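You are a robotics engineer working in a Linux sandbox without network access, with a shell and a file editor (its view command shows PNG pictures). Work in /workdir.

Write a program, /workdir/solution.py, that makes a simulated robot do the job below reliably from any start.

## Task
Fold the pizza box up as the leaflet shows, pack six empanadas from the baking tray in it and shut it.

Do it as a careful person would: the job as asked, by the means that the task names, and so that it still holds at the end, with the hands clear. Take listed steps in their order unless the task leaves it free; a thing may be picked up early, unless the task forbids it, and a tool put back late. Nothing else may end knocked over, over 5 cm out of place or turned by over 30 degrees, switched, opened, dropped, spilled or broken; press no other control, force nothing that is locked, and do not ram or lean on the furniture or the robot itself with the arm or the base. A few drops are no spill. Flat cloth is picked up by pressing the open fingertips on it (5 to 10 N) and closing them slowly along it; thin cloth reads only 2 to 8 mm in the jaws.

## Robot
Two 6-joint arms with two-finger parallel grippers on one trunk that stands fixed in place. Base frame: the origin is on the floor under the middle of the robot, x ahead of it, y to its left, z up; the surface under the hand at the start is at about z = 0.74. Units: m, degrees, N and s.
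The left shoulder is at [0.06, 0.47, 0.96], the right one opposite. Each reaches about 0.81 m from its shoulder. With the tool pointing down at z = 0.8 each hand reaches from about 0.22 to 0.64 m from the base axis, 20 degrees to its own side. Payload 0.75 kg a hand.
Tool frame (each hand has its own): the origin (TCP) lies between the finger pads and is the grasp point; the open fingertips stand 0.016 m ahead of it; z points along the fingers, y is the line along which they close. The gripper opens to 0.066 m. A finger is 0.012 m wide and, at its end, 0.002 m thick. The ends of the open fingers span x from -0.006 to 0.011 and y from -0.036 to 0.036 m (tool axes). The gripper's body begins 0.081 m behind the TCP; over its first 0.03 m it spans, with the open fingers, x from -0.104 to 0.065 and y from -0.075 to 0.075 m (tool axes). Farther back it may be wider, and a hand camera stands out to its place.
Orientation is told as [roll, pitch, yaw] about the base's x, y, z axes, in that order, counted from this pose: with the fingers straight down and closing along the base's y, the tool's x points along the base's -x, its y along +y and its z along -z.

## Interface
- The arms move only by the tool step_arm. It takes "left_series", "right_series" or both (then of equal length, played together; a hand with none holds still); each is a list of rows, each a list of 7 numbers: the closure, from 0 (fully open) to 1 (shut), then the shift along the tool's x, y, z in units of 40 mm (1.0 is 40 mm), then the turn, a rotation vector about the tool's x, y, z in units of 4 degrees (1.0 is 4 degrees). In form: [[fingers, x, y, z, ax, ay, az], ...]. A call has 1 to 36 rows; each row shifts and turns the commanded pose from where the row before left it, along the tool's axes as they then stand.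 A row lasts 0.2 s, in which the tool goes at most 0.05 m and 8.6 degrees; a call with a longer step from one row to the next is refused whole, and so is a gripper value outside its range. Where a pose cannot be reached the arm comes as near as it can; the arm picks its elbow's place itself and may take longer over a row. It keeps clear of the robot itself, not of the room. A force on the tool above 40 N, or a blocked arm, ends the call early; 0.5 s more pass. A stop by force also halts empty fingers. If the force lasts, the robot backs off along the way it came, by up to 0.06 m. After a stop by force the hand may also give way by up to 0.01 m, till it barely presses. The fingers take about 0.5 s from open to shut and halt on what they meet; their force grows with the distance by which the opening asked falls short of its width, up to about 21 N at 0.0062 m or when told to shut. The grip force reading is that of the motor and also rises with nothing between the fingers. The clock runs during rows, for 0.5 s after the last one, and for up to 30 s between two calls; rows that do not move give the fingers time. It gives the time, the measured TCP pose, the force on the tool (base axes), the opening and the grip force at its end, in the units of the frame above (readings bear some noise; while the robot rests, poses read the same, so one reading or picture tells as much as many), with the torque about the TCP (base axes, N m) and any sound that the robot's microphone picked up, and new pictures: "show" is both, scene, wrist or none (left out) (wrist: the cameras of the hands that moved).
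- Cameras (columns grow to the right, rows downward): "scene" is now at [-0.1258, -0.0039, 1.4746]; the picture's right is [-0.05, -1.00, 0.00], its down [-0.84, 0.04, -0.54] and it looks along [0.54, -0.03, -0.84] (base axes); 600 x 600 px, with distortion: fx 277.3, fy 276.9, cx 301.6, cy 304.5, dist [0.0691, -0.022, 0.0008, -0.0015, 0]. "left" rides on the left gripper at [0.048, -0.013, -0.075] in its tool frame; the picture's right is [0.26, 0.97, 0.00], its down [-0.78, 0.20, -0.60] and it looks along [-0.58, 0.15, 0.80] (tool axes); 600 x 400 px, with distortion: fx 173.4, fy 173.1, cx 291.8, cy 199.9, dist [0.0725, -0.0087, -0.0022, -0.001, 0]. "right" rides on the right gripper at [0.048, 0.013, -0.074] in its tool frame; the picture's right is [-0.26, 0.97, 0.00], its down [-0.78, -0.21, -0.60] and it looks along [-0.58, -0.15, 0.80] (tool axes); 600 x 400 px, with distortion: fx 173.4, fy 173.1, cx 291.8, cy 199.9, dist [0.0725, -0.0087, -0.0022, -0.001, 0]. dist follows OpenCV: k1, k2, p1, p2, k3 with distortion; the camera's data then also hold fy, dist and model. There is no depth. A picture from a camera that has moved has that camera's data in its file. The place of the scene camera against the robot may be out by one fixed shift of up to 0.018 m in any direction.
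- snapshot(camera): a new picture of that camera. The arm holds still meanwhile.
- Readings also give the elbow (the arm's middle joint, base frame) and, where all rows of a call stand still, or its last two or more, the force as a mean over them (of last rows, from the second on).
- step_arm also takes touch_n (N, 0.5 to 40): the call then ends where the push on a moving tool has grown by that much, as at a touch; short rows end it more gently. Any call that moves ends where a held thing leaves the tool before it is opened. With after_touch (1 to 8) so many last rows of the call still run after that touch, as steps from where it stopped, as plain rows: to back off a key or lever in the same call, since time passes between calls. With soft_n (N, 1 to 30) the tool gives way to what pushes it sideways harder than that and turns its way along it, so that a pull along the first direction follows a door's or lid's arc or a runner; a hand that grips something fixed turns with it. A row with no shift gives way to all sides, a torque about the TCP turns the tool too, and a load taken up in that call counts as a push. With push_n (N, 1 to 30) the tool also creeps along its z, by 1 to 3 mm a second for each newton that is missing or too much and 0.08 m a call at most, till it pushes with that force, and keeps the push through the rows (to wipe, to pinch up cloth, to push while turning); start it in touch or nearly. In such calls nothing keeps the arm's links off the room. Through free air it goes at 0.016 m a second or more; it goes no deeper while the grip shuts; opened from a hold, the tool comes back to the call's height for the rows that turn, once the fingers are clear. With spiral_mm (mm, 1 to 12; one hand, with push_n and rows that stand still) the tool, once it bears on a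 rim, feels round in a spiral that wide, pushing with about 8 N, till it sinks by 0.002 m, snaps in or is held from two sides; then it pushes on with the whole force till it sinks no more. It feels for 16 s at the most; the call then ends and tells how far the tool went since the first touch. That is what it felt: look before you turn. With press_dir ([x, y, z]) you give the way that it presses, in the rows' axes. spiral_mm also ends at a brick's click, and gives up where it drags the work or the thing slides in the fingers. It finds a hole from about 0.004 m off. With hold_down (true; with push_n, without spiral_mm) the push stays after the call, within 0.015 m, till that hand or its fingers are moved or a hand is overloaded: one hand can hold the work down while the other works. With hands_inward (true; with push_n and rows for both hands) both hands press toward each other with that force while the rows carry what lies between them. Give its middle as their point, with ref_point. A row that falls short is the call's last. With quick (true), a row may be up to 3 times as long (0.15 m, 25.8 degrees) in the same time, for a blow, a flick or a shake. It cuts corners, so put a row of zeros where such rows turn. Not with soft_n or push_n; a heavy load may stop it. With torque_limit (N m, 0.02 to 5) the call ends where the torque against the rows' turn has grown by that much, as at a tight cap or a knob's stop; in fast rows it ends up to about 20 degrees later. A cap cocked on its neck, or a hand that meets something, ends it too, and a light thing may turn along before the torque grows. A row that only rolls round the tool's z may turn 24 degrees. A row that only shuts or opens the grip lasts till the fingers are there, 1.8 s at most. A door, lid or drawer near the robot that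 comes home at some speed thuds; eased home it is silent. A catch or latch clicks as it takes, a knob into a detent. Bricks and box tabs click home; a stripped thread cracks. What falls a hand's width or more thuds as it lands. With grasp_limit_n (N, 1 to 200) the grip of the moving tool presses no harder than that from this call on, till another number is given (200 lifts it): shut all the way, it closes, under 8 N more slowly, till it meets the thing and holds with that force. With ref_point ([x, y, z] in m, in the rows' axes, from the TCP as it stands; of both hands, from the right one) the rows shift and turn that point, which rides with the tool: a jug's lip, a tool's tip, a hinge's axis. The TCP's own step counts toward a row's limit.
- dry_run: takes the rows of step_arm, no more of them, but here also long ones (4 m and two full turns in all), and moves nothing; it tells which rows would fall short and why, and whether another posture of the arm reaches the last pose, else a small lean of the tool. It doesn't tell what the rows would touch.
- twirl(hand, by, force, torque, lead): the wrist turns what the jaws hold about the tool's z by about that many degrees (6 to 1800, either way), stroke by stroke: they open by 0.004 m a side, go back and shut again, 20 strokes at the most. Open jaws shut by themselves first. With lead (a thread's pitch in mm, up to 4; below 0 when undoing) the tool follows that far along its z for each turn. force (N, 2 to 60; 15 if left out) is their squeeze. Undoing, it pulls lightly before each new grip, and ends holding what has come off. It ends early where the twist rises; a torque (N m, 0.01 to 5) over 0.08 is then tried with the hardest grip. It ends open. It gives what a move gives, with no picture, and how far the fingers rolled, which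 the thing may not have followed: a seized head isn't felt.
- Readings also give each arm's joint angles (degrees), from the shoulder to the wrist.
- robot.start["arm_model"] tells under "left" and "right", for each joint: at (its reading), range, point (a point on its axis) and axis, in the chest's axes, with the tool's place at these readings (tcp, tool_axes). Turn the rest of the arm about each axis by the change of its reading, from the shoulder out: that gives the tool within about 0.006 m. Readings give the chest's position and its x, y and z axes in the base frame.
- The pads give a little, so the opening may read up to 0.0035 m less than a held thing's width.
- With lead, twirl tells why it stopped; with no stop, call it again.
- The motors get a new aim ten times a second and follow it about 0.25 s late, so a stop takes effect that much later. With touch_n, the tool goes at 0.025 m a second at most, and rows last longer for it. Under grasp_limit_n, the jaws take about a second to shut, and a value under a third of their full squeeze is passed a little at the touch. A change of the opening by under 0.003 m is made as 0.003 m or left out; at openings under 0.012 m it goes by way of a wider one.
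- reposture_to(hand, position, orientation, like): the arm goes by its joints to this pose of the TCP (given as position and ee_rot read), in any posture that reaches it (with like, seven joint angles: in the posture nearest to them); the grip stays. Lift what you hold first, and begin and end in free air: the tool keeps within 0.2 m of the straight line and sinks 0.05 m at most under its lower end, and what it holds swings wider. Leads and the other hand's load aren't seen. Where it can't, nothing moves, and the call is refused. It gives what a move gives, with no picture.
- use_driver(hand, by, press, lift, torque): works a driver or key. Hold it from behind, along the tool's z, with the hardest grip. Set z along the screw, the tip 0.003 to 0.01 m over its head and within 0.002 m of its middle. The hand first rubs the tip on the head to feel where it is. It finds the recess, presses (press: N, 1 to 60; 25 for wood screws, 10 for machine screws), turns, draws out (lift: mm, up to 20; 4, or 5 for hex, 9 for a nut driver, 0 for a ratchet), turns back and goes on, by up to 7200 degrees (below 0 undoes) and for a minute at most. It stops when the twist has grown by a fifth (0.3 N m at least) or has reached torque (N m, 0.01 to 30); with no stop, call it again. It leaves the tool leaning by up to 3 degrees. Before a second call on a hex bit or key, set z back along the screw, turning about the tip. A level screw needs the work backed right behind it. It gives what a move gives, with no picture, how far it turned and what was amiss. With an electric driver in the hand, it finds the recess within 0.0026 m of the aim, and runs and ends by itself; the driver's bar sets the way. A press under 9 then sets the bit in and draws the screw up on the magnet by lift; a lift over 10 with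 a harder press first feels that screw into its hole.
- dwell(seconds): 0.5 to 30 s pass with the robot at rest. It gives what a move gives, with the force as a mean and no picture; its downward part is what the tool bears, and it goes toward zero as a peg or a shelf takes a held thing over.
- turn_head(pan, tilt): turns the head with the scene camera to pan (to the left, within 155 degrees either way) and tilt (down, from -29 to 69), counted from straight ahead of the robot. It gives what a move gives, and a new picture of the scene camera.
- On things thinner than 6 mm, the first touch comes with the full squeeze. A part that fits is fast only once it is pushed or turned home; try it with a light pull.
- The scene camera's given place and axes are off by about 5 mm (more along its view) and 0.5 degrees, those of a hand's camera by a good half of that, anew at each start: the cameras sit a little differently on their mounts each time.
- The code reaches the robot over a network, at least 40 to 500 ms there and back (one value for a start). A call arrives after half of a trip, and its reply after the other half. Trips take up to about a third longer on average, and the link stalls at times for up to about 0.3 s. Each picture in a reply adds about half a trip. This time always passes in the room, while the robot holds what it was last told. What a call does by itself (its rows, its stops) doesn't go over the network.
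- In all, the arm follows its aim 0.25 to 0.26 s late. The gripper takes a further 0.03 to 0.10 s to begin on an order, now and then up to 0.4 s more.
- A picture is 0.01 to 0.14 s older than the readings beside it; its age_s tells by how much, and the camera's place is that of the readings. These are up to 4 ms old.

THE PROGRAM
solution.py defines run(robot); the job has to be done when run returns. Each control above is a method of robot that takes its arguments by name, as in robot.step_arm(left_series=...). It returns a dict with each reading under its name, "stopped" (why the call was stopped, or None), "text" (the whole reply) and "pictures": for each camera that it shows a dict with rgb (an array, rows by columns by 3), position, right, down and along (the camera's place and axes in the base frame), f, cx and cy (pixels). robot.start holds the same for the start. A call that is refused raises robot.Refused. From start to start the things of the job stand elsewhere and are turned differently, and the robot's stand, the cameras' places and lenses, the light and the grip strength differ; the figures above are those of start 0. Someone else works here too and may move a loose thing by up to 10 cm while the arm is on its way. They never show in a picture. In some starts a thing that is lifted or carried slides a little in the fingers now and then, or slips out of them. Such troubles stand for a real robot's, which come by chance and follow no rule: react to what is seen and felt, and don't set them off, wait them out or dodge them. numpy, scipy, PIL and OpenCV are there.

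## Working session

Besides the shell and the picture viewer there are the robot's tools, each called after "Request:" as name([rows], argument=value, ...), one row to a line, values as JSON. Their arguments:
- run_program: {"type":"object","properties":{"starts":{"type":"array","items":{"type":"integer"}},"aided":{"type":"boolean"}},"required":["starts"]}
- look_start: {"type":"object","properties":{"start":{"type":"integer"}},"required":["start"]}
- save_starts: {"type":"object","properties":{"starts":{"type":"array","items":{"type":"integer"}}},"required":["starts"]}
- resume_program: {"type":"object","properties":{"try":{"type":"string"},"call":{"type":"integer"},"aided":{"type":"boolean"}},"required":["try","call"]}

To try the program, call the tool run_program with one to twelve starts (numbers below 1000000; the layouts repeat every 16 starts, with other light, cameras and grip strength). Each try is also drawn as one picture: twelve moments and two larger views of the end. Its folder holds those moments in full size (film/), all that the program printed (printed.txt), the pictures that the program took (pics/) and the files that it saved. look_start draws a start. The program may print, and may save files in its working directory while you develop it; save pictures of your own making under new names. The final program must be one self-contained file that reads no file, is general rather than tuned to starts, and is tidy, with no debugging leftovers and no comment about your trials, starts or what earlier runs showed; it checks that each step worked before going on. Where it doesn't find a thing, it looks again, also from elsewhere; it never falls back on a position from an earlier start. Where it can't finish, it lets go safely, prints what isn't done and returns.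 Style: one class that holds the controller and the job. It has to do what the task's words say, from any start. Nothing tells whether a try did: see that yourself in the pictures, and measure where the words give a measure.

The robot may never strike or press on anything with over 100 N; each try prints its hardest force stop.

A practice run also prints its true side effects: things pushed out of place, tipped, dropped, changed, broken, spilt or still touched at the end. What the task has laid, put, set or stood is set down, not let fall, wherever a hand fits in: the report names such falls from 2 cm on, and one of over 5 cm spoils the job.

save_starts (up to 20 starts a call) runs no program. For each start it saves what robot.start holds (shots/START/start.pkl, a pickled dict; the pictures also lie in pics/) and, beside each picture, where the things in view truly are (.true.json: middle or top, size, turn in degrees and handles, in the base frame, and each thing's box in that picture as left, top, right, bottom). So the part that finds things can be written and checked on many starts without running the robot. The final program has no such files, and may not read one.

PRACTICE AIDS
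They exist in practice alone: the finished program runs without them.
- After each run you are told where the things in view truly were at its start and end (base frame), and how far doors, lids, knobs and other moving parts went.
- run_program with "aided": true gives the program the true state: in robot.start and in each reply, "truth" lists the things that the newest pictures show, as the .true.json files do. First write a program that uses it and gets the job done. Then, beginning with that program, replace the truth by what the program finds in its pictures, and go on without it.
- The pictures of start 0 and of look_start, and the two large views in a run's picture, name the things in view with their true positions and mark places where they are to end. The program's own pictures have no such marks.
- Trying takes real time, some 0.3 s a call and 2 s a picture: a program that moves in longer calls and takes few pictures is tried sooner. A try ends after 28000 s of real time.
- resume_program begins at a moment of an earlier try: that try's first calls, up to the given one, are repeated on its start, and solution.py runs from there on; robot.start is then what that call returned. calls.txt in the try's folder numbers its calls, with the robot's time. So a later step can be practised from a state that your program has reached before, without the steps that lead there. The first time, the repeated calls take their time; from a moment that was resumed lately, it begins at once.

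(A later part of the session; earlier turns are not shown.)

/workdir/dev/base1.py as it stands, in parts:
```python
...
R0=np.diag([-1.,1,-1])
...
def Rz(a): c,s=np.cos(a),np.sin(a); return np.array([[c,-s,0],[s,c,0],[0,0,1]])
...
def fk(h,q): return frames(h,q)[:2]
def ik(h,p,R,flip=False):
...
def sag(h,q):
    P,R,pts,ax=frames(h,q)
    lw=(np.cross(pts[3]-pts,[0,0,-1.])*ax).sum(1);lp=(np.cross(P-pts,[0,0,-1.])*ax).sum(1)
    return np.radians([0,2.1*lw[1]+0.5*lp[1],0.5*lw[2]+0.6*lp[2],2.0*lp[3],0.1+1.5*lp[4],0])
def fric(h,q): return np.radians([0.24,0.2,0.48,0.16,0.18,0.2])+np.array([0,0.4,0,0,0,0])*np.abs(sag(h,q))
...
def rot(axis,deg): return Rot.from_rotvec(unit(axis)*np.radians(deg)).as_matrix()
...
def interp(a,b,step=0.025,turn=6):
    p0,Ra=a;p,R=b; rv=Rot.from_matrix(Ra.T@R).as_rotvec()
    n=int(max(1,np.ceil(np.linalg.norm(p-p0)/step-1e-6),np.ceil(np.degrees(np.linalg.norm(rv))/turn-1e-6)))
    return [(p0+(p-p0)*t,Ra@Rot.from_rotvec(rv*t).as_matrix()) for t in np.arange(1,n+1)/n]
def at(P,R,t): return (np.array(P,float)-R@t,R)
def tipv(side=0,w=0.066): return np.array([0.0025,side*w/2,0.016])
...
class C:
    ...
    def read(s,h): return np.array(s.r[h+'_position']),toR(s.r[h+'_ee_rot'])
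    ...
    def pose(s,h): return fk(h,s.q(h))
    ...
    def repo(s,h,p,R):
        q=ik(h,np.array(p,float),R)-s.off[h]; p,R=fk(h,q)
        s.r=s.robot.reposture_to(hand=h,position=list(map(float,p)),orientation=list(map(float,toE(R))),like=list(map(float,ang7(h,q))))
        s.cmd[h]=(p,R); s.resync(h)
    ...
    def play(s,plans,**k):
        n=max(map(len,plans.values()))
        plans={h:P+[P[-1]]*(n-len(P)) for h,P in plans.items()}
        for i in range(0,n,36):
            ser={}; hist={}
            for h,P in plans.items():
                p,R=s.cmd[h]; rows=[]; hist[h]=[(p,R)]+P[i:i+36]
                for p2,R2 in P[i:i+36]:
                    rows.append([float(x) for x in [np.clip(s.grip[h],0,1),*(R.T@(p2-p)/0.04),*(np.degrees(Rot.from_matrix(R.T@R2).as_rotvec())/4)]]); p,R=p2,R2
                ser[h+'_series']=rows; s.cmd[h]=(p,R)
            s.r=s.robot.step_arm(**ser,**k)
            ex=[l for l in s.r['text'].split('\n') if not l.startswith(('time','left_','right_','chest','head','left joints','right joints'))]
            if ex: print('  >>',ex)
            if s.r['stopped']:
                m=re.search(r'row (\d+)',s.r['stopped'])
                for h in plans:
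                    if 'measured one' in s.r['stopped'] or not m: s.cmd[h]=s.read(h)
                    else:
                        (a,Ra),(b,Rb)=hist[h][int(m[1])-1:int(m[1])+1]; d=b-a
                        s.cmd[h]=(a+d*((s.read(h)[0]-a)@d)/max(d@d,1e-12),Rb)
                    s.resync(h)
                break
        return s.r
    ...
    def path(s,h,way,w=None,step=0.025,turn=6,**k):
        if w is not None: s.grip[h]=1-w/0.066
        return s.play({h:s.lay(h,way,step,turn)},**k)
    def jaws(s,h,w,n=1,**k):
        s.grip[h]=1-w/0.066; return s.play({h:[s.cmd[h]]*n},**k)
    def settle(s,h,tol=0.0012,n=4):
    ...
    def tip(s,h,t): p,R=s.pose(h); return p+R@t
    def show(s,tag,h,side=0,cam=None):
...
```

Request:
run_program(starts=[0], aided=true)

```text
start 0: the program ran to its end; ended at 52 s after 36 calls; force stops 1, the hardest at 43 N; side effects: none; picture: runs/021_start0/film.png
truly, at the start (base frame, m): pizza box middle [0.43, -0.1, 0.741], turned -180.0 degrees; empanada middle [0.49, 0.329, 0.757], turned -161.0 degrees; pizza box inside top [0.43, -0.102, 0.743], turned -180.0 degrees; empanada middle [0.427, 0.233, 0.757], turned 10.0 degrees; empanada middle [0.407, 0.307, 0.757], turned 21.0 degrees; empanada middle [0.51, 0.255, 0.757], turned 18.0 degrees; empanada middle [0.593, 0.277, 0.757], turned -168.0 degrees; empanada middle [0.574, 0.351, 0.757], turned 8.0 degrees; pizza box right side middle [0.299, -0.1, 0.741], turned to 0.0 degrees (shut 90.0, open 0.0); baking tray middle [0.5, 0.292, 0.746], turned -75.0 degrees; pizza box right front ear middle [0.299, 0.037, 0.741], turned to -0.0 degrees (shut 90.0, open 0.0); pizza box front wall middle [0.43, 0.036, 0.741], turned to -0.0 degrees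 (shut 90.0, open 0.0); pizza box wall top middle [0.43, 0.064, 0.741], turned to 0.0 degrees (shut 90.0, open 0.0); pizza box inner wall middle [0.43, 0.091, 0.741], turned to 0.0 degrees (shut 90.0, open 0.0); pizza box right back ear middle [0.299, -0.236, 0.741], turned to 0.0 degrees (shut 90.0, open 0.0); pizza box back wall middle [0.43, -0.237, 0.741], turned to -0.0 degrees (shut 90.0, open 0.0)
truly, at the end (base frame, m): pizza box middle [0.454, -0.092, 0.742], turned -176.0 degrees; empanada middle [0.49, 0.329, 0.757], turned -161.0 degrees; pizza box inside top [0.454, -0.093, 0.743], turned -176.0 degrees; empanada middle [0.427, 0.233, 0.757], turned 10.0 degrees; empanada middle [0.407, 0.307, 0.757], turned 21.0 degrees; empanada middle [0.51, 0.255, 0.757], turned 18.0 degrees; empanada middle [0.593, 0.277, 0.757], turned -168.0 degrees; empanada middle [0.574, 0.351, 0.757], turned 8.0 degrees; pizza box left lid wing middle [0.594, -0.353, 0.742], turned to 0.1 degrees (shut 90.0, open 0.0); pizza box lid middle [0.472, -0.358, 0.741], turned to 0.0 degrees (shut 90.0, open 0.0); pizza box left back ear middle [0.594, -0.218, 0.742], turned to 0.1 degrees (shut 90.0, open 0.0); pizza box lid flap middle [0.481, -0.485, 0.742], turned to 0.1 degrees (shut 90.0, open 0.0); pizza box back wall middle [0.463, -0.228, 0.742], turned to -0.0 degrees (shut 90.0, open 0.0); pizza box right lid wing middle [0.351, -0.37, 0.742], turned to 1.6 degrees (shut 90.0, open 0.0); box leaflet middle [0.761, -0.161, 0.873], turned -95.0 degrees; pizza box right back ear middle [0.332, -0.236, 0.742], turned to 0.0 degrees (shut 90.0, open 0.0)
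truly, parts that move: pizza box right side turns from 90 (shut) to 0 (open) degrees: 0 at the start, 0 to 0.1 on the way, 0.1 at the end; pizza box right front ear turns from 90 (shut) to 0 (open) degrees: -0 at the start, -0 to -0 on the way, -0 at the end; pizza box front wall turns from 90 (shut) to 0 (open) degrees: -0 at the start, -0 to -0 on the way, -0 at the end; pizza box wall top turns from 90 (shut) to 0 (open) degrees: 0 at the start, 0 to 0 on the way, 0 at the end; pizza box inner wall turns from 90 (shut) to 0 (open) degrees: 0 at the start, 0 to 0 on the way, 0 at the end; pizza box right back ear turns from 90 (shut) to 0 (open) degrees: 0 at the start, 0 to 0 on the way, 0 at the end; pizza box back wall turns from 90 (shut) to 0 (open) degrees: -0 at the start, -0.1 to -0 on the way, -0 at the end; pizza box right lid wing turns from 90 (shut) to 0 (open) degrees: 0 at the start, 0 to 13.5 on the way, 1.6 at the end
start r tip(294.7 -302.5 878.5) des (295 -303 878) F (7 6 -0) T(-0.11 0.03 -0.13) w66.0 g0  (430 -100 741) -180.0 0
dn r tip(283.9 -348.8 740.2) des (279 -350 732) F (-10 -6 37) T(-0.02 1.30 0.27) w62.4 g2 
  >> ['stops so far: 1, the hardest at 43 N', 'stopped in row 1 (right hand): the force on the tool passed its limit at 43 N (the readings are from after the stop); the commanded pose is now the measured one']
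close r tip(284.0 -348.4 740.5) des (284 -348 741) F (-0 -0 1) T(0.05 -0.15 -0.03) w62.5 g0 
  >> ['stops so far: 1, the hardest at 43 N']
seat r tip(290.8 -348.5 741.6) des (286 -350 734) F (-10 -4 20) T(-0.05 -0.66 -0.12) w48.0 g10 Rlidwing=1.6 (431 -100 742) -180.0 0
  >> ['stops so far: 1, the hardest at 43 N']
rot4 r tip(296.1 -346.8 745.0) des (293 -350 737) F (-13 -5 23) T(-0.14 -0.79 0.00) w47.8 g10 Rlidwing=6.5 (435 -97 742) -179.0 0
  >> ['stops so far: 1, the hardest at 43 N']
harder r tip(296.4 -346.8 745.3) des (293 -350 737) F (-14 -4 25) T(-0.14 -0.82 0.05) w47.6 g17 Rlidwing=6.9 (435 -97 742) -179.0 0
  >> ['stops so far: 1, the hardest at 43 N']
rot10 r tip(297.3 -346.6 749.8) des (294 -350 742) F (-12 -3 21) T(-0.18 -0.82 -0.13) w47.5 g16 Rlidwing=13.5 (435 -97 742) -179.0 0
  >> ['stops so far: 1, the hardest at 43 N']
rot16 r tip(322.0 -347.2 744.3) des (318 -350 741) F (-2 0 3) T(-0.06 0.09 0.05) w0.6 g0 Rlidwing=1.5 (430 -100 742) 179.0 0
  >> ['stops so far: 1, the hardest at 43 N']
  >> ['stops so far: 1, the hardest at 43 N']
up r tip(391.6 -349.4 809.2) des (392 -350 806) F (-2 0 -6) T(0.10 -0.10 0.04) w66.0 g0 Rlidwing=1.6 (452 -91 742) -175.0 0
  >> ['stops so far: 1, the hardest at 43 N']
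  >> ['stops so far: 1, the hardest at 43 N']
  >> ['stops so far: 1, the hardest at 43 N']
  >> ['stops so far: 1, the hardest at 43 N']
  >> ['stops so far: 1, the hardest at 43 N']
dn r tip(631.1 -356.9 740.1) des (627 -357 722) F (-15 -3 21) T(-0.21 0.87 -0.01) w62.7 g4 
  >> ['stops so far: 1, the hardest at 43 N']
close r tip(629.4 -356.7 740.7) des (623 -357 722) F (-4 -1 18) T(-0.14 0.75 0.21) w55.1 g10 
  >> ['stops so far: 1, the hardest at 43 N']
seat r tip(613.5 -358.5 742.5) des (607 -359 724) F (0 -0 8) T(0.03 0.05 0.05) w29.0 g1 Rlidwing=1.6 (463 -94 742) -173.0 0
  >> ['stops so far: 1, the hardest at 43 N']
  >> ['stops so far: 1, the hardest at 43 N']
up r tip(612.3 -361.1 817.1) des (613 -358 818) F (-1 -1 -5) T(-0.03 -0.11 -0.01) w66.0 g0 Rlidwing=1.6 (454 -92 742) -176.0 0
```

```bash
cd /workdir/dev; sed -i "s/'chest','head',/'chest','head','stops so far',/" base1.py; cat > exp1.py <<'E'
def box(b):
    t=b.seen['pizza box']; return np.array(t['centre'])*[1,1,0],Rz(np.radians(t['yaw']+180))
def pinch(b,h,K,n,L,d,side,N1,N2,F,angs):
    """K crease point (box frame), n outward dir; side = tool y sign of the inner finger"""
    c,B=box(b); n=B@np.array(n,float); K=c+B@np.array(K,float); ax=np.cross(n,Z)
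    yy=-n*side; R=np.c_[np.cross(yy,-Z),yy,-Z]
    RR=lambda a: rot(ax,a)@R
    P=K-n*d; w=min(0.066,L+d+0.006)
    b.path(h,[at(P+Z*0.82,RR(-6),tipv(side,w))],w=w,grasp_limit_n=200); b.path(h,[at(P+Z*0.755,RR(-6),tipv(side,w))]); b.bias[h][:]=0; b.settle(h,n=2)
    b.path(h,[at(P+Z*0.744,RR(-6),tipv(side,w))],step=0.004); b.show('outer',h,-side); zo=b.tip(h,tipv(-side,w))[2]
    b.path(h,[at(P+Z*0.75,RR(1),tipv(side,w))]); z=0.739
    b.path(h,[at(P+Z*z,RR(1),tipv(side,w))],step=0.004); b.show('inner',h,side)
    a=1
    for i in range(4):
        gap=b.tip(h,tipv(-side,w))[2]-zo; f=b.r[h+'_wrist_force'][2]
        if gap<0.0005 and f>F-3: break
        k=np.interp(np.linalg.norm(P[:2]-[0.06,-0.47]),[0.3,0.55],[3000,1100])
        a-=np.degrees((gap-0.0003)/w); z-=(F-f)/k
        b.path(h,[at(P+Z*z,RR(a),tipv(side,w))],step=0.004); b.show('lvl %.1f'%a,h,-side)
    b.jaws(h,0,grasp_limit_n=N1); b.show('close',h,-side)
    for i,a in enumerate(angs):
        w=b.r[h+'_opening']
        if w<L-0.005: break
        b.path(h,[at(P+Z*z,RR(a),tipv(side,w))],turn=3); b.show('rot%d'%(a),h,-side,[h])
        if i==0: b.jaws(h,0,grasp_limit_n=N2); b.show('harder',h,-side)
    w=b.r[h+'_opening']; R=b.des[h][1]
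    b.path(h,[at(P+Z*0.750,R,tipv(side,w))]);b.jaws(h,0.066)
    p,R=b.des[h]; b.path(h,[(p-R[:,2]*0.07,R)]); b.show('up',h,-1,[h,'scene'])
E
cat base1.py exp1.py > ../solution.py; cat >> ../solution.py <<'E'
def run(robot):
    b=C(robot); h='right'
    b.show('start',h,1,['right','scene'])
    pinch(b,h,[-0.101,-0.25,0],-X,0.042,0.019,-1,10,18,25,(4,8,12,18,28,40,46))
E
tail -3 ../runs/021_start0/calls.txt
```

```text
34 51.1 s step_arm
35 51.5 s snapshot
36 52.1 s snapshot
```

Request:
resume_program(try="021_start0", call=36, aided=true)

```text
start 0: the program ran to its end; ended at 88 s after 25 calls; force stops 1, the hardest at 43 N; side effects: none; picture: runs/022_start0/film.png
truly, at the start (base frame, m): pizza box middle [0.43, -0.1, 0.741], turned -180.0 degrees; empanada middle [0.49, 0.329, 0.757], turned -161.0 degrees; pizza box inside top [0.43, -0.102, 0.743], turned -180.0 degrees; empanada middle [0.427, 0.233, 0.757], turned 10.0 degrees; empanada middle [0.407, 0.307, 0.757], turned 21.0 degrees; empanada middle [0.51, 0.255, 0.757], turned 18.0 degrees; empanada middle [0.593, 0.277, 0.757], turned -168.0 degrees; empanada middle [0.574, 0.351, 0.757], turned 8.0 degrees; pizza box right side middle [0.299, -0.1, 0.741], turned to 0.0 degrees (shut 90.0, open 0.0); baking tray middle [0.5, 0.292, 0.746], turned -75.0 degrees; pizza box right front ear middle [0.299, 0.037, 0.741], turned to -0.0 degrees (shut 90.0, open 0.0); pizza box front wall middle [0.43, 0.036, 0.741], turned to -0.0 degrees (shut 90.0, open 0.0); pizza box wall top middle [0.43, 0.064, 0.741], turned to 0.0 degrees (shut 90.0, open 0.0); pizza box inner wall middle [0.43, 0.091, 0.741], turned to 0.0 degrees (shut 90.0, open 0.0); pizza box right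 back ear middle [0.299, -0.236, 0.741], turned to 0.0 degrees (shut 90.0, open 0.0); pizza box back wall middle [0.43, -0.237, 0.741], turned to -0.0 degrees (shut 90.0, open 0.0)
truly, at the end (base frame, m): pizza box middle [0.451, -0.094, 0.742], turned -178.0 degrees; empanada middle [0.49, 0.329, 0.757], turned -161.0 degrees; pizza box inside top [0.451, -0.095, 0.743], turned -178.0 degrees; empanada middle [0.427, 0.233, 0.757], turned 10.0 degrees; empanada middle [0.407, 0.307, 0.757], turned 21.0 degrees; empanada middle [0.51, 0.255, 0.757], turned 18.0 degrees; empanada middle [0.593, 0.277, 0.757], turned -168.0 degrees; empanada middle [0.574, 0.351, 0.757], turned 8.0 degrees; pizza box right lid wing middle [0.34, -0.369, 0.745], turned to 10.0 degrees (shut 90.0, open 0.0); pizza box lid middle [0.461, -0.361, 0.741], turned to 0.1 degrees (shut 90.0, open 0.0); pizza box back wall middle [0.456, -0.23, 0.742], turned to -0.1 degrees (shut 90.0, open 0.0); pizza box right back ear middle [0.325, -0.234, 0.742], turned to 0.0 degrees (shut 90.0, open 0.0); pizza box lid flap middle [0.466, -0.487, 0.742], turned to 0.2 degrees (shut 90.0, open 0.0); pizza box left lid wing middle [0.583, -0.359, 0.742], turned to 0.1 degrees (shut 90.0, open 0.0); pizza box left back ear middle [0.587, -0.224, 0.742], turned to 0.1 degrees (shut 90.0, open 0.0); pizza box right side middle [0.32, -0.099, 0.742], turned to 0.1 degrees (shut 90.0, open 0.0)
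truly, parts that move: pizza box right side turns from 90 (shut) to 0 (open) degrees: 0 at the start, 0 to 0.1 on the way, 0.1 at the end; pizza box right front ear turns from 90 (shut) to 0 (open) degrees: -0 at the start, -0 to -0 on the way, -0 at the end; pizza box front wall turns from 90 (shut) to 0 (open) degrees: -0 at the start, -0 to -0 on the way, -0 at the end; pizza box wall top turns from 90 (shut) to 0 (open) degrees: 0 at the start, 0 to 0 on the way, 0 at the end; pizza box inner wall turns from 90 (shut) to 0 (open) degrees: 0 at the start, 0 to 0 on the way, 0 at the end; pizza box right back ear turns from 90 (shut) to 0 (open) degrees: 0 at the start, 0 to 0 on the way, 0 at the end; pizza box back wall turns from 90 (shut) to 0 (open) degrees: -0 at the start, -0.3 to -0 on the way, -0.1 at the end; pizza box right lid wing turns from 90 (shut) to 0 (open) degrees: 0 at the start, 0 to 22.2 on the way, 10 at the end
start r tip(546.6 -366.3 818.1) des (547 -366 818) F (-0 -0 -5) T(-0.05 -0.14 0.01) w66.0 g0 Rlidwing=1.6 (454 -92 742) -176.0 0
outer r tip(323.5 -352.4 740.0) des (324 -352 737) F (-0 1 14) T(-0.10 0.59 -0.05) w66.0 g0 
inner r tip(392.9 -344.4 742.7) des (389 -347 739) F (-4 -2 8) T(-0.09 0.00 -0.14) w65.5 g0 
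lvl -1.3 r tip(330.3 -349.0 739.8) des (325 -352 731) F (-1 -2 29) T(-0.26 0.21 0.02) w64.6 g0 
close r tip(330.2 -349.2 740.0) des (325 -352 731) F (-2 -3 32) T(-0.36 0.73 0.10) w62.9 g10 
rot4 r tip(331.0 -348.8 745.6) des (327 -351 737) F (-15 -5 26) T(-0.15 -1.08 -0.06) w62.3 g8 Rlidwing=9.7 (455 -91 742) -176.0 0
harder r tip(331.3 -348.8 745.7) des (327 -351 737) F (-14 -5 24) T(-0.04 -1.07 -0.13) w62.1 g16 
rot8 r tip(332.0 -348.5 749.9) des (328 -351 741) F (-13 -4 24) T(-0.23 -1.06 -0.11) w61.7 g16 Rlidwing=15.9 (455 -91 742) -176.0 0
rot12 r tip(333.0 -348.4 754.4) des (330 -351 745) F (-12 -4 22) T(-0.17 -1.01 -0.04) w61.2 g14 Rlidwing=22.2 (455 -91 742) -176.0 0
rot18 r tip(353.5 -346.0 750.9) des (349 -350 746) F (-3 -1 8) T(-0.05 -0.01 0.04) w25.1 g1 Rlidwing=10.0 (451 -94 742) -178.0 0
up r tip(428.6 -340.3 811.6) des (431 -344 810) F (-1 1 -6) T(0.11 -0.07 0.08) w66.0 g0 Rlidwing=10.0 (451 -94 742) -178.0 0
```

```bash
cd /workdir/dev; cat base1.py exp1.py > ../solution.py; cat >> ../solution.py <<'E'
def run(robot):
    b=C(robot); h='right'
    b.show('start',h,1,['right','scene'])
    pinch(b,h,[0,-0.372,0],-Y,0.042,0.014,1,10,200,24,(3,8,12,18,28,40,46))
    pinch(b,h,[0.101,-0.28,0],X,0.042,0.014,1,10,200,24,(3,8,12,18,28,40,46))
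E
tail -1 ../runs/022_start0/calls.txt
```

```text
61 87.1 s snapshot
```

Request:
resume_program(try="022_start0", call=61, aided=true)

```text
start 0: the program ran to its end; ended at 146 s after 36 calls; force stops 0; side effects: none; picture: runs/023_start0/film.png
truly, at the start (base frame, m): pizza box middle [0.43, -0.1, 0.741], turned -180.0 degrees; empanada middle [0.49, 0.329, 0.757], turned -161.0 degrees; pizza box inside top [0.43, -0.102, 0.743], turned -180.0 degrees; empanada middle [0.427, 0.233, 0.757], turned 10.0 degrees; empanada middle [0.407, 0.307, 0.757], turned 21.0 degrees; empanada middle [0.51, 0.255, 0.757], turned 18.0 degrees; empanada middle [0.593, 0.277, 0.757], turned -168.0 degrees; empanada middle [0.574, 0.351, 0.757], turned 8.0 degrees; pizza box right side middle [0.299, -0.1, 0.741], turned to 0.0 degrees (shut 90.0, open 0.0); baking tray middle [0.5, 0.292, 0.746], turned -75.0 degrees; pizza box right front ear middle [0.299, 0.037, 0.741], turned to -0.0 degrees (shut 90.0, open 0.0); pizza box front wall middle [0.43, 0.036, 0.741], turned to -0.0 degrees (shut 90.0, open 0.0); pizza box wall top middle [0.43, 0.064, 0.741], turned to 0.0 degrees (shut 90.0, open 0.0); pizza box inner wall middle [0.43, 0.091, 0.741], turned to 0.0 degrees (shut 90.0, open 0.0); pizza box right back ear middle [0.299, -0.236, 0.741], turned to 0.0 degrees (shut 90.0, open 0.0); pizza box back wall middle [0.43, -0.237, 0.741], turned to -0.0 degrees (shut 90.0, open 0.0)
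truly, at the end (base frame, m): pizza box middle [0.474, -0.093, 0.742], turned -177.0 degrees; empanada middle [0.49, 0.329, 0.757], turned -161.0 degrees; pizza box inside top [0.474, -0.095, 0.743], turned -177.0 degrees; empanada middle [0.427, 0.233, 0.757], turned 10.0 degrees; empanada middle [0.407, 0.307, 0.757], turned 21.0 degrees; empanada middle [0.51, 0.255, 0.757], turned 18.0 degrees; empanada middle [0.593, 0.277, 0.757], turned -168.0 degrees; empanada middle [0.574, 0.351, 0.757], turned 8.0 degrees; pizza box lid middle [0.49, -0.36, 0.741], turned to 0.0 degrees (shut 90.0, open 0.0); pizza box left lid wing middle [0.611, -0.356, 0.742], turned to 0.4 degrees (shut 90.0, open 0.0); pizza box lid flap middle [0.497, -0.486, 0.742], turned to 0.1 degrees (shut 90.0, open 0.0); pizza box back wall middle [0.482, -0.229, 0.742], turned to -0.0 degrees (shut 90.0, open 0.0); pizza box left back ear middle [0.613, -0.221, 0.742], turned to 0.1 degrees (shut 90.0, open 0.0); pizza box right lid wing middle [0.369, -0.37, 0.745], turned to 10.0 degrees (shut 90.0, open 0.0); pizza box right back ear middle [0.352, -0.236, 0.742], turned to 0.0 degrees (shut 90.0, open 0.0); baking tray middle [0.5, 0.292, 0.746], turned -75.0 degrees
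truly, parts that move: pizza box right side turns from 90 (shut) to 0 (open) degrees: 0 at the start, 0 to 0.1 on the way, 0.1 at the end; pizza box right front ear turns from 90 (shut) to 0 (open) degrees: -0 at the start, -0 to -0 on the way, -0 at the end; pizza box front wall turns from 90 (shut) to 0 (open) degrees: -0 at the start, -0 to -0 on the way, -0 at the end; pizza box wall top turns from 90 (shut) to 0 (open) degrees: 0 at the start, 0 to 0 on the way, 0 at the end; pizza box inner wall turns from 90 (shut) to 0 (open) degrees: 0 at the start, 0 to 0 on the way, 0 at the end; pizza box right back ear turns from 90 (shut) to 0 (open) degrees: 0 at the start, 0 to 0 on the way, 0 at the end; pizza box back wall turns from 90 (shut) to 0 (open) degrees: -0 at the start, -0.3 to -0 on the way, -0 at the end; pizza box left lid wing turns from 90 (shut) to 0 (open) degrees: 0.1 at the start, 0.1 to 0.4 on the way, 0.4 at the end
start r tip(366.1 -345.6 832.5) des (366 -346 833) F (-1 1 -5) T(0.09 -0.15 0.06) w66.0 g0 Rlidwing=10.0 (451 -94 742) -178.0 0
outer r tip(466.7 -512.3 738.6) des (466 -513 738) F (-3 -0 5) T(-0.14 0.17 0.10) w62.1 g0 
inner r tip(465.8 -451.1 741.9) des (463 -452 739) F (2 0 5) T(0.05 0.17 0.04) w62.0 g0 
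lvl -2.7 r tip(469.0 -513.2 738.2) des (466 -514 728) F (-12 1 22) T(0.66 0.44 0.20) w62.1 g0 
close r tip(471.4 -509.1 738.5) des (466 -511 728) F (-12 0 20) T(0.46 -0.10 0.04) w55.8 g9 
rot3 r tip(471.5 -508.9 744.6) des (465 -507 733) F (1 -2 8) T(0.49 -0.03 0.25) w55.4 g9 Rlidwing=10.0 lidflap=9.0 (454 -95 742) -178.0 0
harder r tip(471.7 -479.4 742.5) des (464 -480 732) F (1 -1 2) T(0.02 -0.07 0.05) w0.0 g16 
up r tip(466.8 -483.7 823.5) des (465 -481 822) F (-2 -0 -5) T(-0.04 -0.08 -0.05) w65.9 g0 Rlidwing=10.0 (452 -93 741) -177.0 0
outer r tip(619.3 -364.0 750.8) des (615 -365 738) F (-2 0 3) T(-0.02 0.12 -0.01) w61.9 g0 
inner r tip(558.5 -369.3 750.7) des (554 -368 739) F (-2 -1 3) T(0.07 -0.09 0.05) w61.9 g0 
lvl -0.9 r tip(622.3 -365.2 742.7) des (616 -365 724) F (-14 -3 8) T(-0.07 -0.01 -0.01) w62.3 g1 
lvl 6.8 r tip(626.6 -364.4 751.7) des (615 -365 721) F (5 1 10) T(-0.07 0.65 0.10) w62.7 g2 
lvl 6.3 r tip(632.9 -363.4 752.9) des (616 -365 711) F (-17 -4 26) T(-0.17 0.59 0.06) w62.9 g2 
lvl 4.7 r tip(632.8 -363.4 751.3) des (615 -365 710) F (-15 -3 23) T(-0.21 0.44 0.07) w62.5 g1 
close r tip(602.3 -362.8 741.6) des (584 -366 708) F (-9 -1 18) T(-0.08 -0.12 0.06) w0.0 g6 
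up r tip(582.6 -368.8 831.6) des (580 -367 822) F (-1 -1 -5) T(0.00 -0.09 -0.08) w65.7 g0 Rlidwing=10.0 (474 -93 742) -177.0 0
```

```bash
cd /workdir/dev; cat > exp1.py <<'E'
def box(b):
    t=b.seen['pizza box']; return np.array(t['centre'])*[1,1,0],Rz(np.radians(t['yaw']+180))
def raw(b,h,rows,**k):
    b.r=b.robot.step_arm(**{h+'_series':[[float(b.grip[h])]+[float(x) for x in r] for r in rows]},**k)
    ex=[l for l in b.r['text'].split('\n') if not l.startswith(('time','left_','right_','chest','head','stops so','left joints','right joints'))]
    if ex: print('  >>',ex)
def free(b,h,lift):
    q0=b.q(h); R=b.read(h)[1]; n=int(np.ceil(np.linalg.norm(lift)/0.02))
    raw(b,h,[[*(R.T@lift/n/0.04),0,0,0]]*n)
    q=b.q(h); b.dirn[h]=np.clip((q-q0)/np.radians(0.25),-1,1); b.bias[h][:]=0; b.des[h]=b.pose(h)
    b.cmd[h]=fk(h,q-b.off[h]-sag(h,q)+fric(h,q)*b.dirn[h])
def turn(b,h,ax,deg,step,pt,F,**k):
    R=b.pose(h)[1]; n=max(1,int(np.ceil(abs(deg)/step))); v=R.T@ax*deg/n/4
    dn=(rot(ax,deg/2)@R).T@-Z
    raw(b,h,[[0,0,0,*v]]*n,ref_point=list(map(float,pt)),push_n=F,press_dir=list(map(float,dn)),**k)
def pinch(b,h,K,n,L,d,side,N1,N2,F,angs):
    """K crease point (box frame), n outward dir; side = tool y sign of the inner finger"""
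    c,B=box(b); n=B@np.array(n,float); K=c+B@np.array(K,float); ax=np.cross(n,Z)
    yy=-n*side; R=np.c_[np.cross(yy,-Z),yy,-Z]
    RR=lambda a: rot(ax,a)@R
    P=K-n*d; w=min(0.066,L+d+0.007)
    b.path(h,[at(P+Z*0.82,RR(0.5),tipv(side,w))],w=w,grasp_limit_n=200); b.path(h,[at(P+Z*0.752,RR(0.5),tipv(side,w))]); b.settle(h,n=2)
    raw(b,h,[[0]*6]*12,push_n=F); b.show('inner',h,side); b.show('inner',h,-side)
    turn(b,h,ax,-6,0.25,tipv(side,w),F,torque_limit=0.25); b.show('level',h,-side)
    b.grip[h]=1; raw(b,h,[[0]*6],grasp_limit_n=N1); b.show('close',h,-side)
    for i,a in enumerate(angs):
        w=b.r[h+'_opening']
        if w<L-0.005: break
        turn(b,h,ax,a,2,tipv(side,w),F); b.show('rot%d'%(a),h,-side,[h])
        if i==0: raw(b,h,[[0]*6],grasp_limit_n=N2); b.show('harder',h,-side)
    b.grip[h]=0; raw(b,h,[[0]*6])
    free(b,h,-b.pose(h)[1][:,2]*0.08); b.show('up',h,-1,[h,'scene'])
E
cat base1.py exp1.py > ../solution.py; cat >> ../solution.py <<'E'
def run(robot):
    b=C(robot); h='right'
    b.repo('left',[0.33,0.4,0.95],R0)
    b.repo(h,[0.43,-0.4,0.9],R0)
    b.show('start',h,1,['right','scene'])
    pinch(b,h,[0,-0.372,0],-Y,0.042,0.014,1,11,200,22,(6,6,6,12,12))
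    pinch(b,h,[-0.101,-0.25,0],-X,0.042,0.014,-1,11,200,22,(6,6,6,12,12))
E
```

```text
(no output)
```

Request:
run_program(starts=[0], aided=true)

```text
start 0: the program ran to its end; ended at 49 s after 25 calls; force stops 2, the hardest at 50 N; side effects: none; picture: runs/024_start0/film.png
truly, at the start (base frame, m): pizza box middle [0.43, -0.1, 0.741], turned -180.0 degrees; empanada middle [0.49, 0.329, 0.757], turned -161.0 degrees; pizza box inside top [0.43, -0.102, 0.743], turned -180.0 degrees; empanada middle [0.427, 0.233, 0.757], turned 10.0 degrees; empanada middle [0.407, 0.307, 0.757], turned 21.0 degrees; empanada middle [0.51, 0.255, 0.757], turned 18.0 degrees; empanada middle [0.593, 0.277, 0.757], turned -168.0 degrees; empanada middle [0.574, 0.351, 0.757], turned 8.0 degrees; pizza box right side middle [0.299, -0.1, 0.741], turned to 0.0 degrees (shut 90.0, open 0.0); baking tray middle [0.5, 0.292, 0.746], turned -75.0 degrees; pizza box right front ear middle [0.299, 0.037, 0.741], turned to -0.0 degrees (shut 90.0, open 0.0); pizza box front wall middle [0.43, 0.036, 0.741], turned to -0.0 degrees (shut 90.0, open 0.0); pizza box wall top middle [0.43, 0.064, 0.741], turned to 0.0 degrees (shut 90.0, open 0.0); pizza box inner wall middle [0.43, 0.091, 0.741], turned to 0.0 degrees (shut 90.0, open 0.0); pizza box right back ear middle [0.299, -0.236, 0.741], turned to 0.0 degrees (shut 90.0, open 0.0); pizza box back wall middle [0.43, -0.237, 0.741], turned to -0.0 degrees (shut 90.0, open 0.0)
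truly, at the end (base frame, m): pizza box middle [0.446, -0.089, 0.742], turned -179.0 degrees; empanada middle [0.49, 0.329, 0.757], turned -161.0 degrees; pizza box inside top [0.446, -0.091, 0.743], turned -179.0 degrees; empanada middle [0.427, 0.233, 0.757], turned 10.0 degrees; empanada middle [0.407, 0.307, 0.757], turned 21.0 degrees; empanada middle [0.51, 0.255, 0.757], turned 18.0 degrees; empanada middle [0.593, 0.277, 0.757], turned -168.0 degrees; empanada middle [0.574, 0.351, 0.757], turned 8.0 degrees; pizza box right lid wing middle [0.33, -0.362, 0.742], turned to 0.6 degrees (shut 90.0, open 0.0); pizza box right back ear middle [0.318, -0.228, 0.742], turned to 0.0 degrees (shut 90.0, open 0.0); pizza box lid middle [0.451, -0.356, 0.741], turned to 0.0 degrees (shut 90.0, open 0.0); pizza box back wall middle [0.449, -0.225, 0.742], turned to -0.0 degrees (shut 90.0, open 0.0); pizza box lid flap middle [0.454, -0.483, 0.742], turned to 0.2 degrees (shut 90.0, open 0.0); pizza box right side middle [0.314, -0.092, 0.742], turned to 0.0 degrees (shut 90.0, open 0.0); pizza box left lid wing middle [0.573, -0.357, 0.742], turned to 0.1 degrees (shut 90.0, open 0.0); baking tray middle [0.5, 0.292, 0.746], turned -75.0 degrees
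truly, parts that move: pizza box right side turns from 90 (shut) to 0 (open) degrees: 0 at the start, 0 to 0 on the way, 0 at the end; pizza box right front ear turns from 90 (shut) to 0 (open) degrees: -0 at the start, -0 to -0 on the way, -0 at the end; pizza box front wall turns from 90 (shut) to 0 (open) degrees: -0 at the start, -0 to -0 on the way, -0 at the end; pizza box wall top turns from 90 (shut) to 0 (open) degrees: 0 at the start, 0 to 0 on the way, 0 at the end; pizza box inner wall turns from 90 (shut) to 0 (open) degrees: 0 at the start, 0 to 0 on the way, 0 at the end; pizza box right back ear turns from 90 (shut) to 0 (open) degrees: 0 at the start, 0 to 0 on the way, 0 at the end; pizza box back wall turns from 90 (shut) to 0 (open) degrees: -0 at the start, -0.1 to -0 on the way, -0 at the end; pizza box lid turns from 90 (shut) to 0 (open) degrees: 0 at the start, 0 to 0.1 on the way, 0 at the end
start r tip(424.4 -366.4 874.9) des (424 -366 875) F (10 3 -0) T(-0.09 0.05 -0.13) w66.0 g0  (430 -100 741) -180.0 0
inner r tip(431.2 -457.8 741.4) des (430 -458 752) F (-13 -0 24) T(0.69 0.14 0.24) w62.7 g0 
inner r tip(431.8 -520.5 742.3) des (430 -521 753) F (-13 -0 24) T(0.69 0.14 0.24) w62.7 g0 
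  >> ['stopped in row 18 (right hand): the torque grew by the amount asked; the commanded pose is now the measured one']
level r tip(433.8 -520.3 738.5) des (430 -521 753) F (-0 0 3) T(-0.24 -0.07 -0.02) w62.8 g0 
close r tip(434.8 -506.2 740.6) des (430 -503 752) F (3 -2 3) T(0.18 0.17 -0.02) w26.7 g10 
up r tip(427.1 -524.8 809.6) des (427 -525 810) F (-2 -0 -6) T(0.02 -0.10 0.11) w66.0 g0  (430 -91 741) -180.0 0
  >> ['stopped in row 7 (right hand): the force on the tool passed its limit at 41 N (the readings are from after the stop); the commanded pose is now the measured one']
inner r tip(346.9 -338.8 743.0) des (343 -341 752) F (-3 0 2) T(0.05 -0.33 -0.02) w62.7 g0 
inner r tip(284.2 -338.7 742.3) des (280 -341 753) F (-3 0 2) T(0.05 -0.33 -0.02) w62.7 g0 
  >> ['stopped in row 4 (right hand): the force on the tool passed its limit at 50 N (the readings are from after the stop); the commanded pose is now the measured one']
level r tip(287.9 -337.0 740.8) des (280 -341 753) F (-4 1 2) T(0.00 -0.36 -0.06) w63.1 g0 
close r tip(302.1 -336.6 741.8) des (294 -341 752) F (-1 2 6) T(-0.09 -0.03 0.01) w34.5 g10 
up r tip(346.3 -344.7 815.0) des (346 -345 815) F (-1 -0 -5) T(0.06 -0.04 0.08) w65.9 g0  (446 -89 742) -179.0 0
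```

```bash
cd /workdir/dev; cat base1.py > ../solution.py; cat >> ../solution.py <<'E'
def run(robot):
    b=C(robot); h='right'; D=[]
    b.repo('left',[0.33,0.4,0.95],R0)
    b.repo(h,[0.33,-0.3,0.9],R0)
    def log(tag):
        D.append(dict(tag=tag,qc=ik(h,*b.cmd[h]),q=ik(h,*b.read(h)),F=b.r[h+'_wrist_force'],T=b.r[h+'_torque'],ang=b.r[h+'_joint angles'],dirn=b.dirn[h].copy(),st=b.r['stopped']))
    rng=np.random.default_rng(0)
    for i,(P,R,t,dz) in enumerate([([0.27,-0.55,0],rot(X,-6)@R0,TP,0.006),([0.45,-0.56,0],rot(Y,-6)@Rz(np.pi/2)@R0,TP,0.012),([0.245,-0.05,0],rot(X,6)@R0,TM,0.016),([0.245,-0.2,0],rot(X,25)@R0,TM,0.010)]):
        P=np.array(P,float)
        b.path(h,[at(P+Z*0.82,R,t),at(P+Z*0.752,R,t)]); log((i,'air'))
        b.path(h,[at(P+Z*0.742,R,t)],step=0.004); log((i,'air'))
        for f in (0.3,0.6,1.0):
            b.path(h,[at(P+Z*(0.741-dz*f),R,t)],step=0.004); log((i,'dn'))
        for k in range(10):
            d=rng.uniform(-1,1,3)*[0.006,0.006,0.002]; M=Rot.from_rotvec(np.radians(rng.uniform(-1.5,1.5,3))).as_matrix()
            b.path(h,[at(P+Z*(0.741-dz*0.8)+d,M@R,t)],step=0.004); log((i,'w'))
        b.path(h,[at(P+Z*0.82,R,t)]); log((i,'air'))
    pickle.dump(D,open('stiff.pkl','wb'))
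E
```

```text
(no output)
```

Request:
run_program(starts=[0])

```text
start 0: the program ran to its end; ended at 106 s after 66 calls; force stops 4, the hardest at 56 N; side effects: none; picture: runs/025_start0/film.png
truly, at the start (base frame, m): pizza box middle [0.43, -0.1, 0.741], turned -180.0 degrees; empanada middle [0.49, 0.329, 0.757], turned -161.0 degrees; pizza box inside top [0.43, -0.102, 0.743], turned -180.0 degrees; empanada middle [0.427, 0.233, 0.757], turned 10.0 degrees; empanada middle [0.407, 0.307, 0.757], turned 21.0 degrees; empanada middle [0.51, 0.255, 0.757], turned 18.0 degrees; empanada middle [0.593, 0.277, 0.757], turned -168.0 degrees; empanada middle [0.574, 0.351, 0.757], turned 8.0 degrees; pizza box right side middle [0.299, -0.1, 0.741], turned to 0.0 degrees (shut 90.0, open 0.0); baking tray middle [0.5, 0.292, 0.746], turned -75.0 degrees; pizza box right front ear middle [0.299, 0.037, 0.741], turned to -0.0 degrees (shut 90.0, open 0.0); pizza box front wall middle [0.43, 0.036, 0.741], turned to -0.0 degrees (shut 90.0, open 0.0); pizza box wall top middle [0.43, 0.064, 0.741], turned to 0.0 degrees (shut 90.0, open 0.0); pizza box inner wall middle [0.43, 0.091, 0.741], turned to 0.0 degrees (shut 90.0, open 0.0); pizza box right back ear middle [0.299, -0.236, 0.741], turned to 0.0 degrees (shut 90.0, open 0.0); pizza box back wall middle [0.43, -0.237, 0.741], turned to -0.0 degrees (shut 90.0, open 0.0)
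truly, at the end (base frame, m): pizza box middle [0.43, -0.1, 0.741], turned -180.0 degrees; empanada middle [0.49, 0.329, 0.757], turned -161.0 degrees; pizza box inside top [0.43, -0.102, 0.743], turned -180.0 degrees; empanada middle [0.427, 0.233, 0.757], turned 10.0 degrees; empanada middle [0.407, 0.307, 0.757], turned 21.0 degrees; empanada middle [0.51, 0.255, 0.757], turned 18.0 degrees; empanada middle [0.593, 0.277, 0.757], turned -168.0 degrees; empanada middle [0.574, 0.351, 0.757], turned 8.0 degrees; pizza box right back ear middle [0.299, -0.236, 0.741], turned to 0.0 degrees (shut 90.0, open 0.0); pizza box right side middle [0.299, -0.1, 0.741], turned to 0.0 degrees (shut 90.0, open 0.0); pizza box back wall middle [0.43, -0.237, 0.741], turned to -0.0 degrees (shut 90.0, open 0.0); pizza box right lid wing middle [0.309, -0.371, 0.741], turned to 0.0 degrees (shut 90.0, open 0.0); pizza box right front ear middle [0.299, 0.037, 0.741], turned to -0.0 degrees (shut 90.0, open 0.0); baking tray middle [0.5, 0.292, 0.746], turned -75.0 degrees; pizza box lid middle [0.43, -0.368, 0.741], turned to 0.0 degrees (shut 90.0, open 0.0); pizza box front wall middle [0.43, 0.036, 0.741], turned to -0.0 degrees (shut 90.0, open 0.0)
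truly, parts that move: pizza box right side turns from 90 (shut) to 0 (open) degrees: 0 at the start, 0 to 0 on the way, 0 at the end; pizza box right front ear turns from 90 (shut) to 0 (open) degrees: -0 at the start, -0 to -0 on the way, -0 at the end; pizza box front wall turns from 90 (shut) to 0 (open) degrees: -0 at the start, -0 to -0 on the way, -0 at the end; pizza box wall top turns from 90 (shut) to 0 (open) degrees: 0 at the start, 0 to 0 on the way, 0 at the end; pizza box inner wall turns from 90 (shut) to 0 (open) degrees: 0 at the start, 0 to 0 on the way, 0 at the end; pizza box right back ear turns from 90 (shut) to 0 (open) degrees: 0 at the start, 0 to 0 on the way, 0 at the end; pizza box back wall turns from 90 (shut) to 0 (open) degrees: -0 at the start, -0 to -0 on the way, -0 at the end; pizza box right lid wing turns from 90 (shut) to 0 (open) degrees: 0 at the start, 0 to 0 on the way, 0 at the end
  >> ['stopped in row 1 (right hand): the force on the tool passed its limit at 41 N (the readings are from after the stop); the commanded pose is now the measured one']
  >> ['stopped in row 1 (right hand): the force on the tool passed its limit at 52 N (the readings are from after the stop); the commanded pose is now the measured one']
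  >> ['stopped in row 3 (right hand): the force on the tool passed its limit at 48 N (the readings are from after the stop); the commanded pose is now the measured one']
  >> ['stopped in row 4 (right hand): the force on the tool passed its limit at 56 N (the readings are from after the stop); the commanded pose is now the measured one']
```

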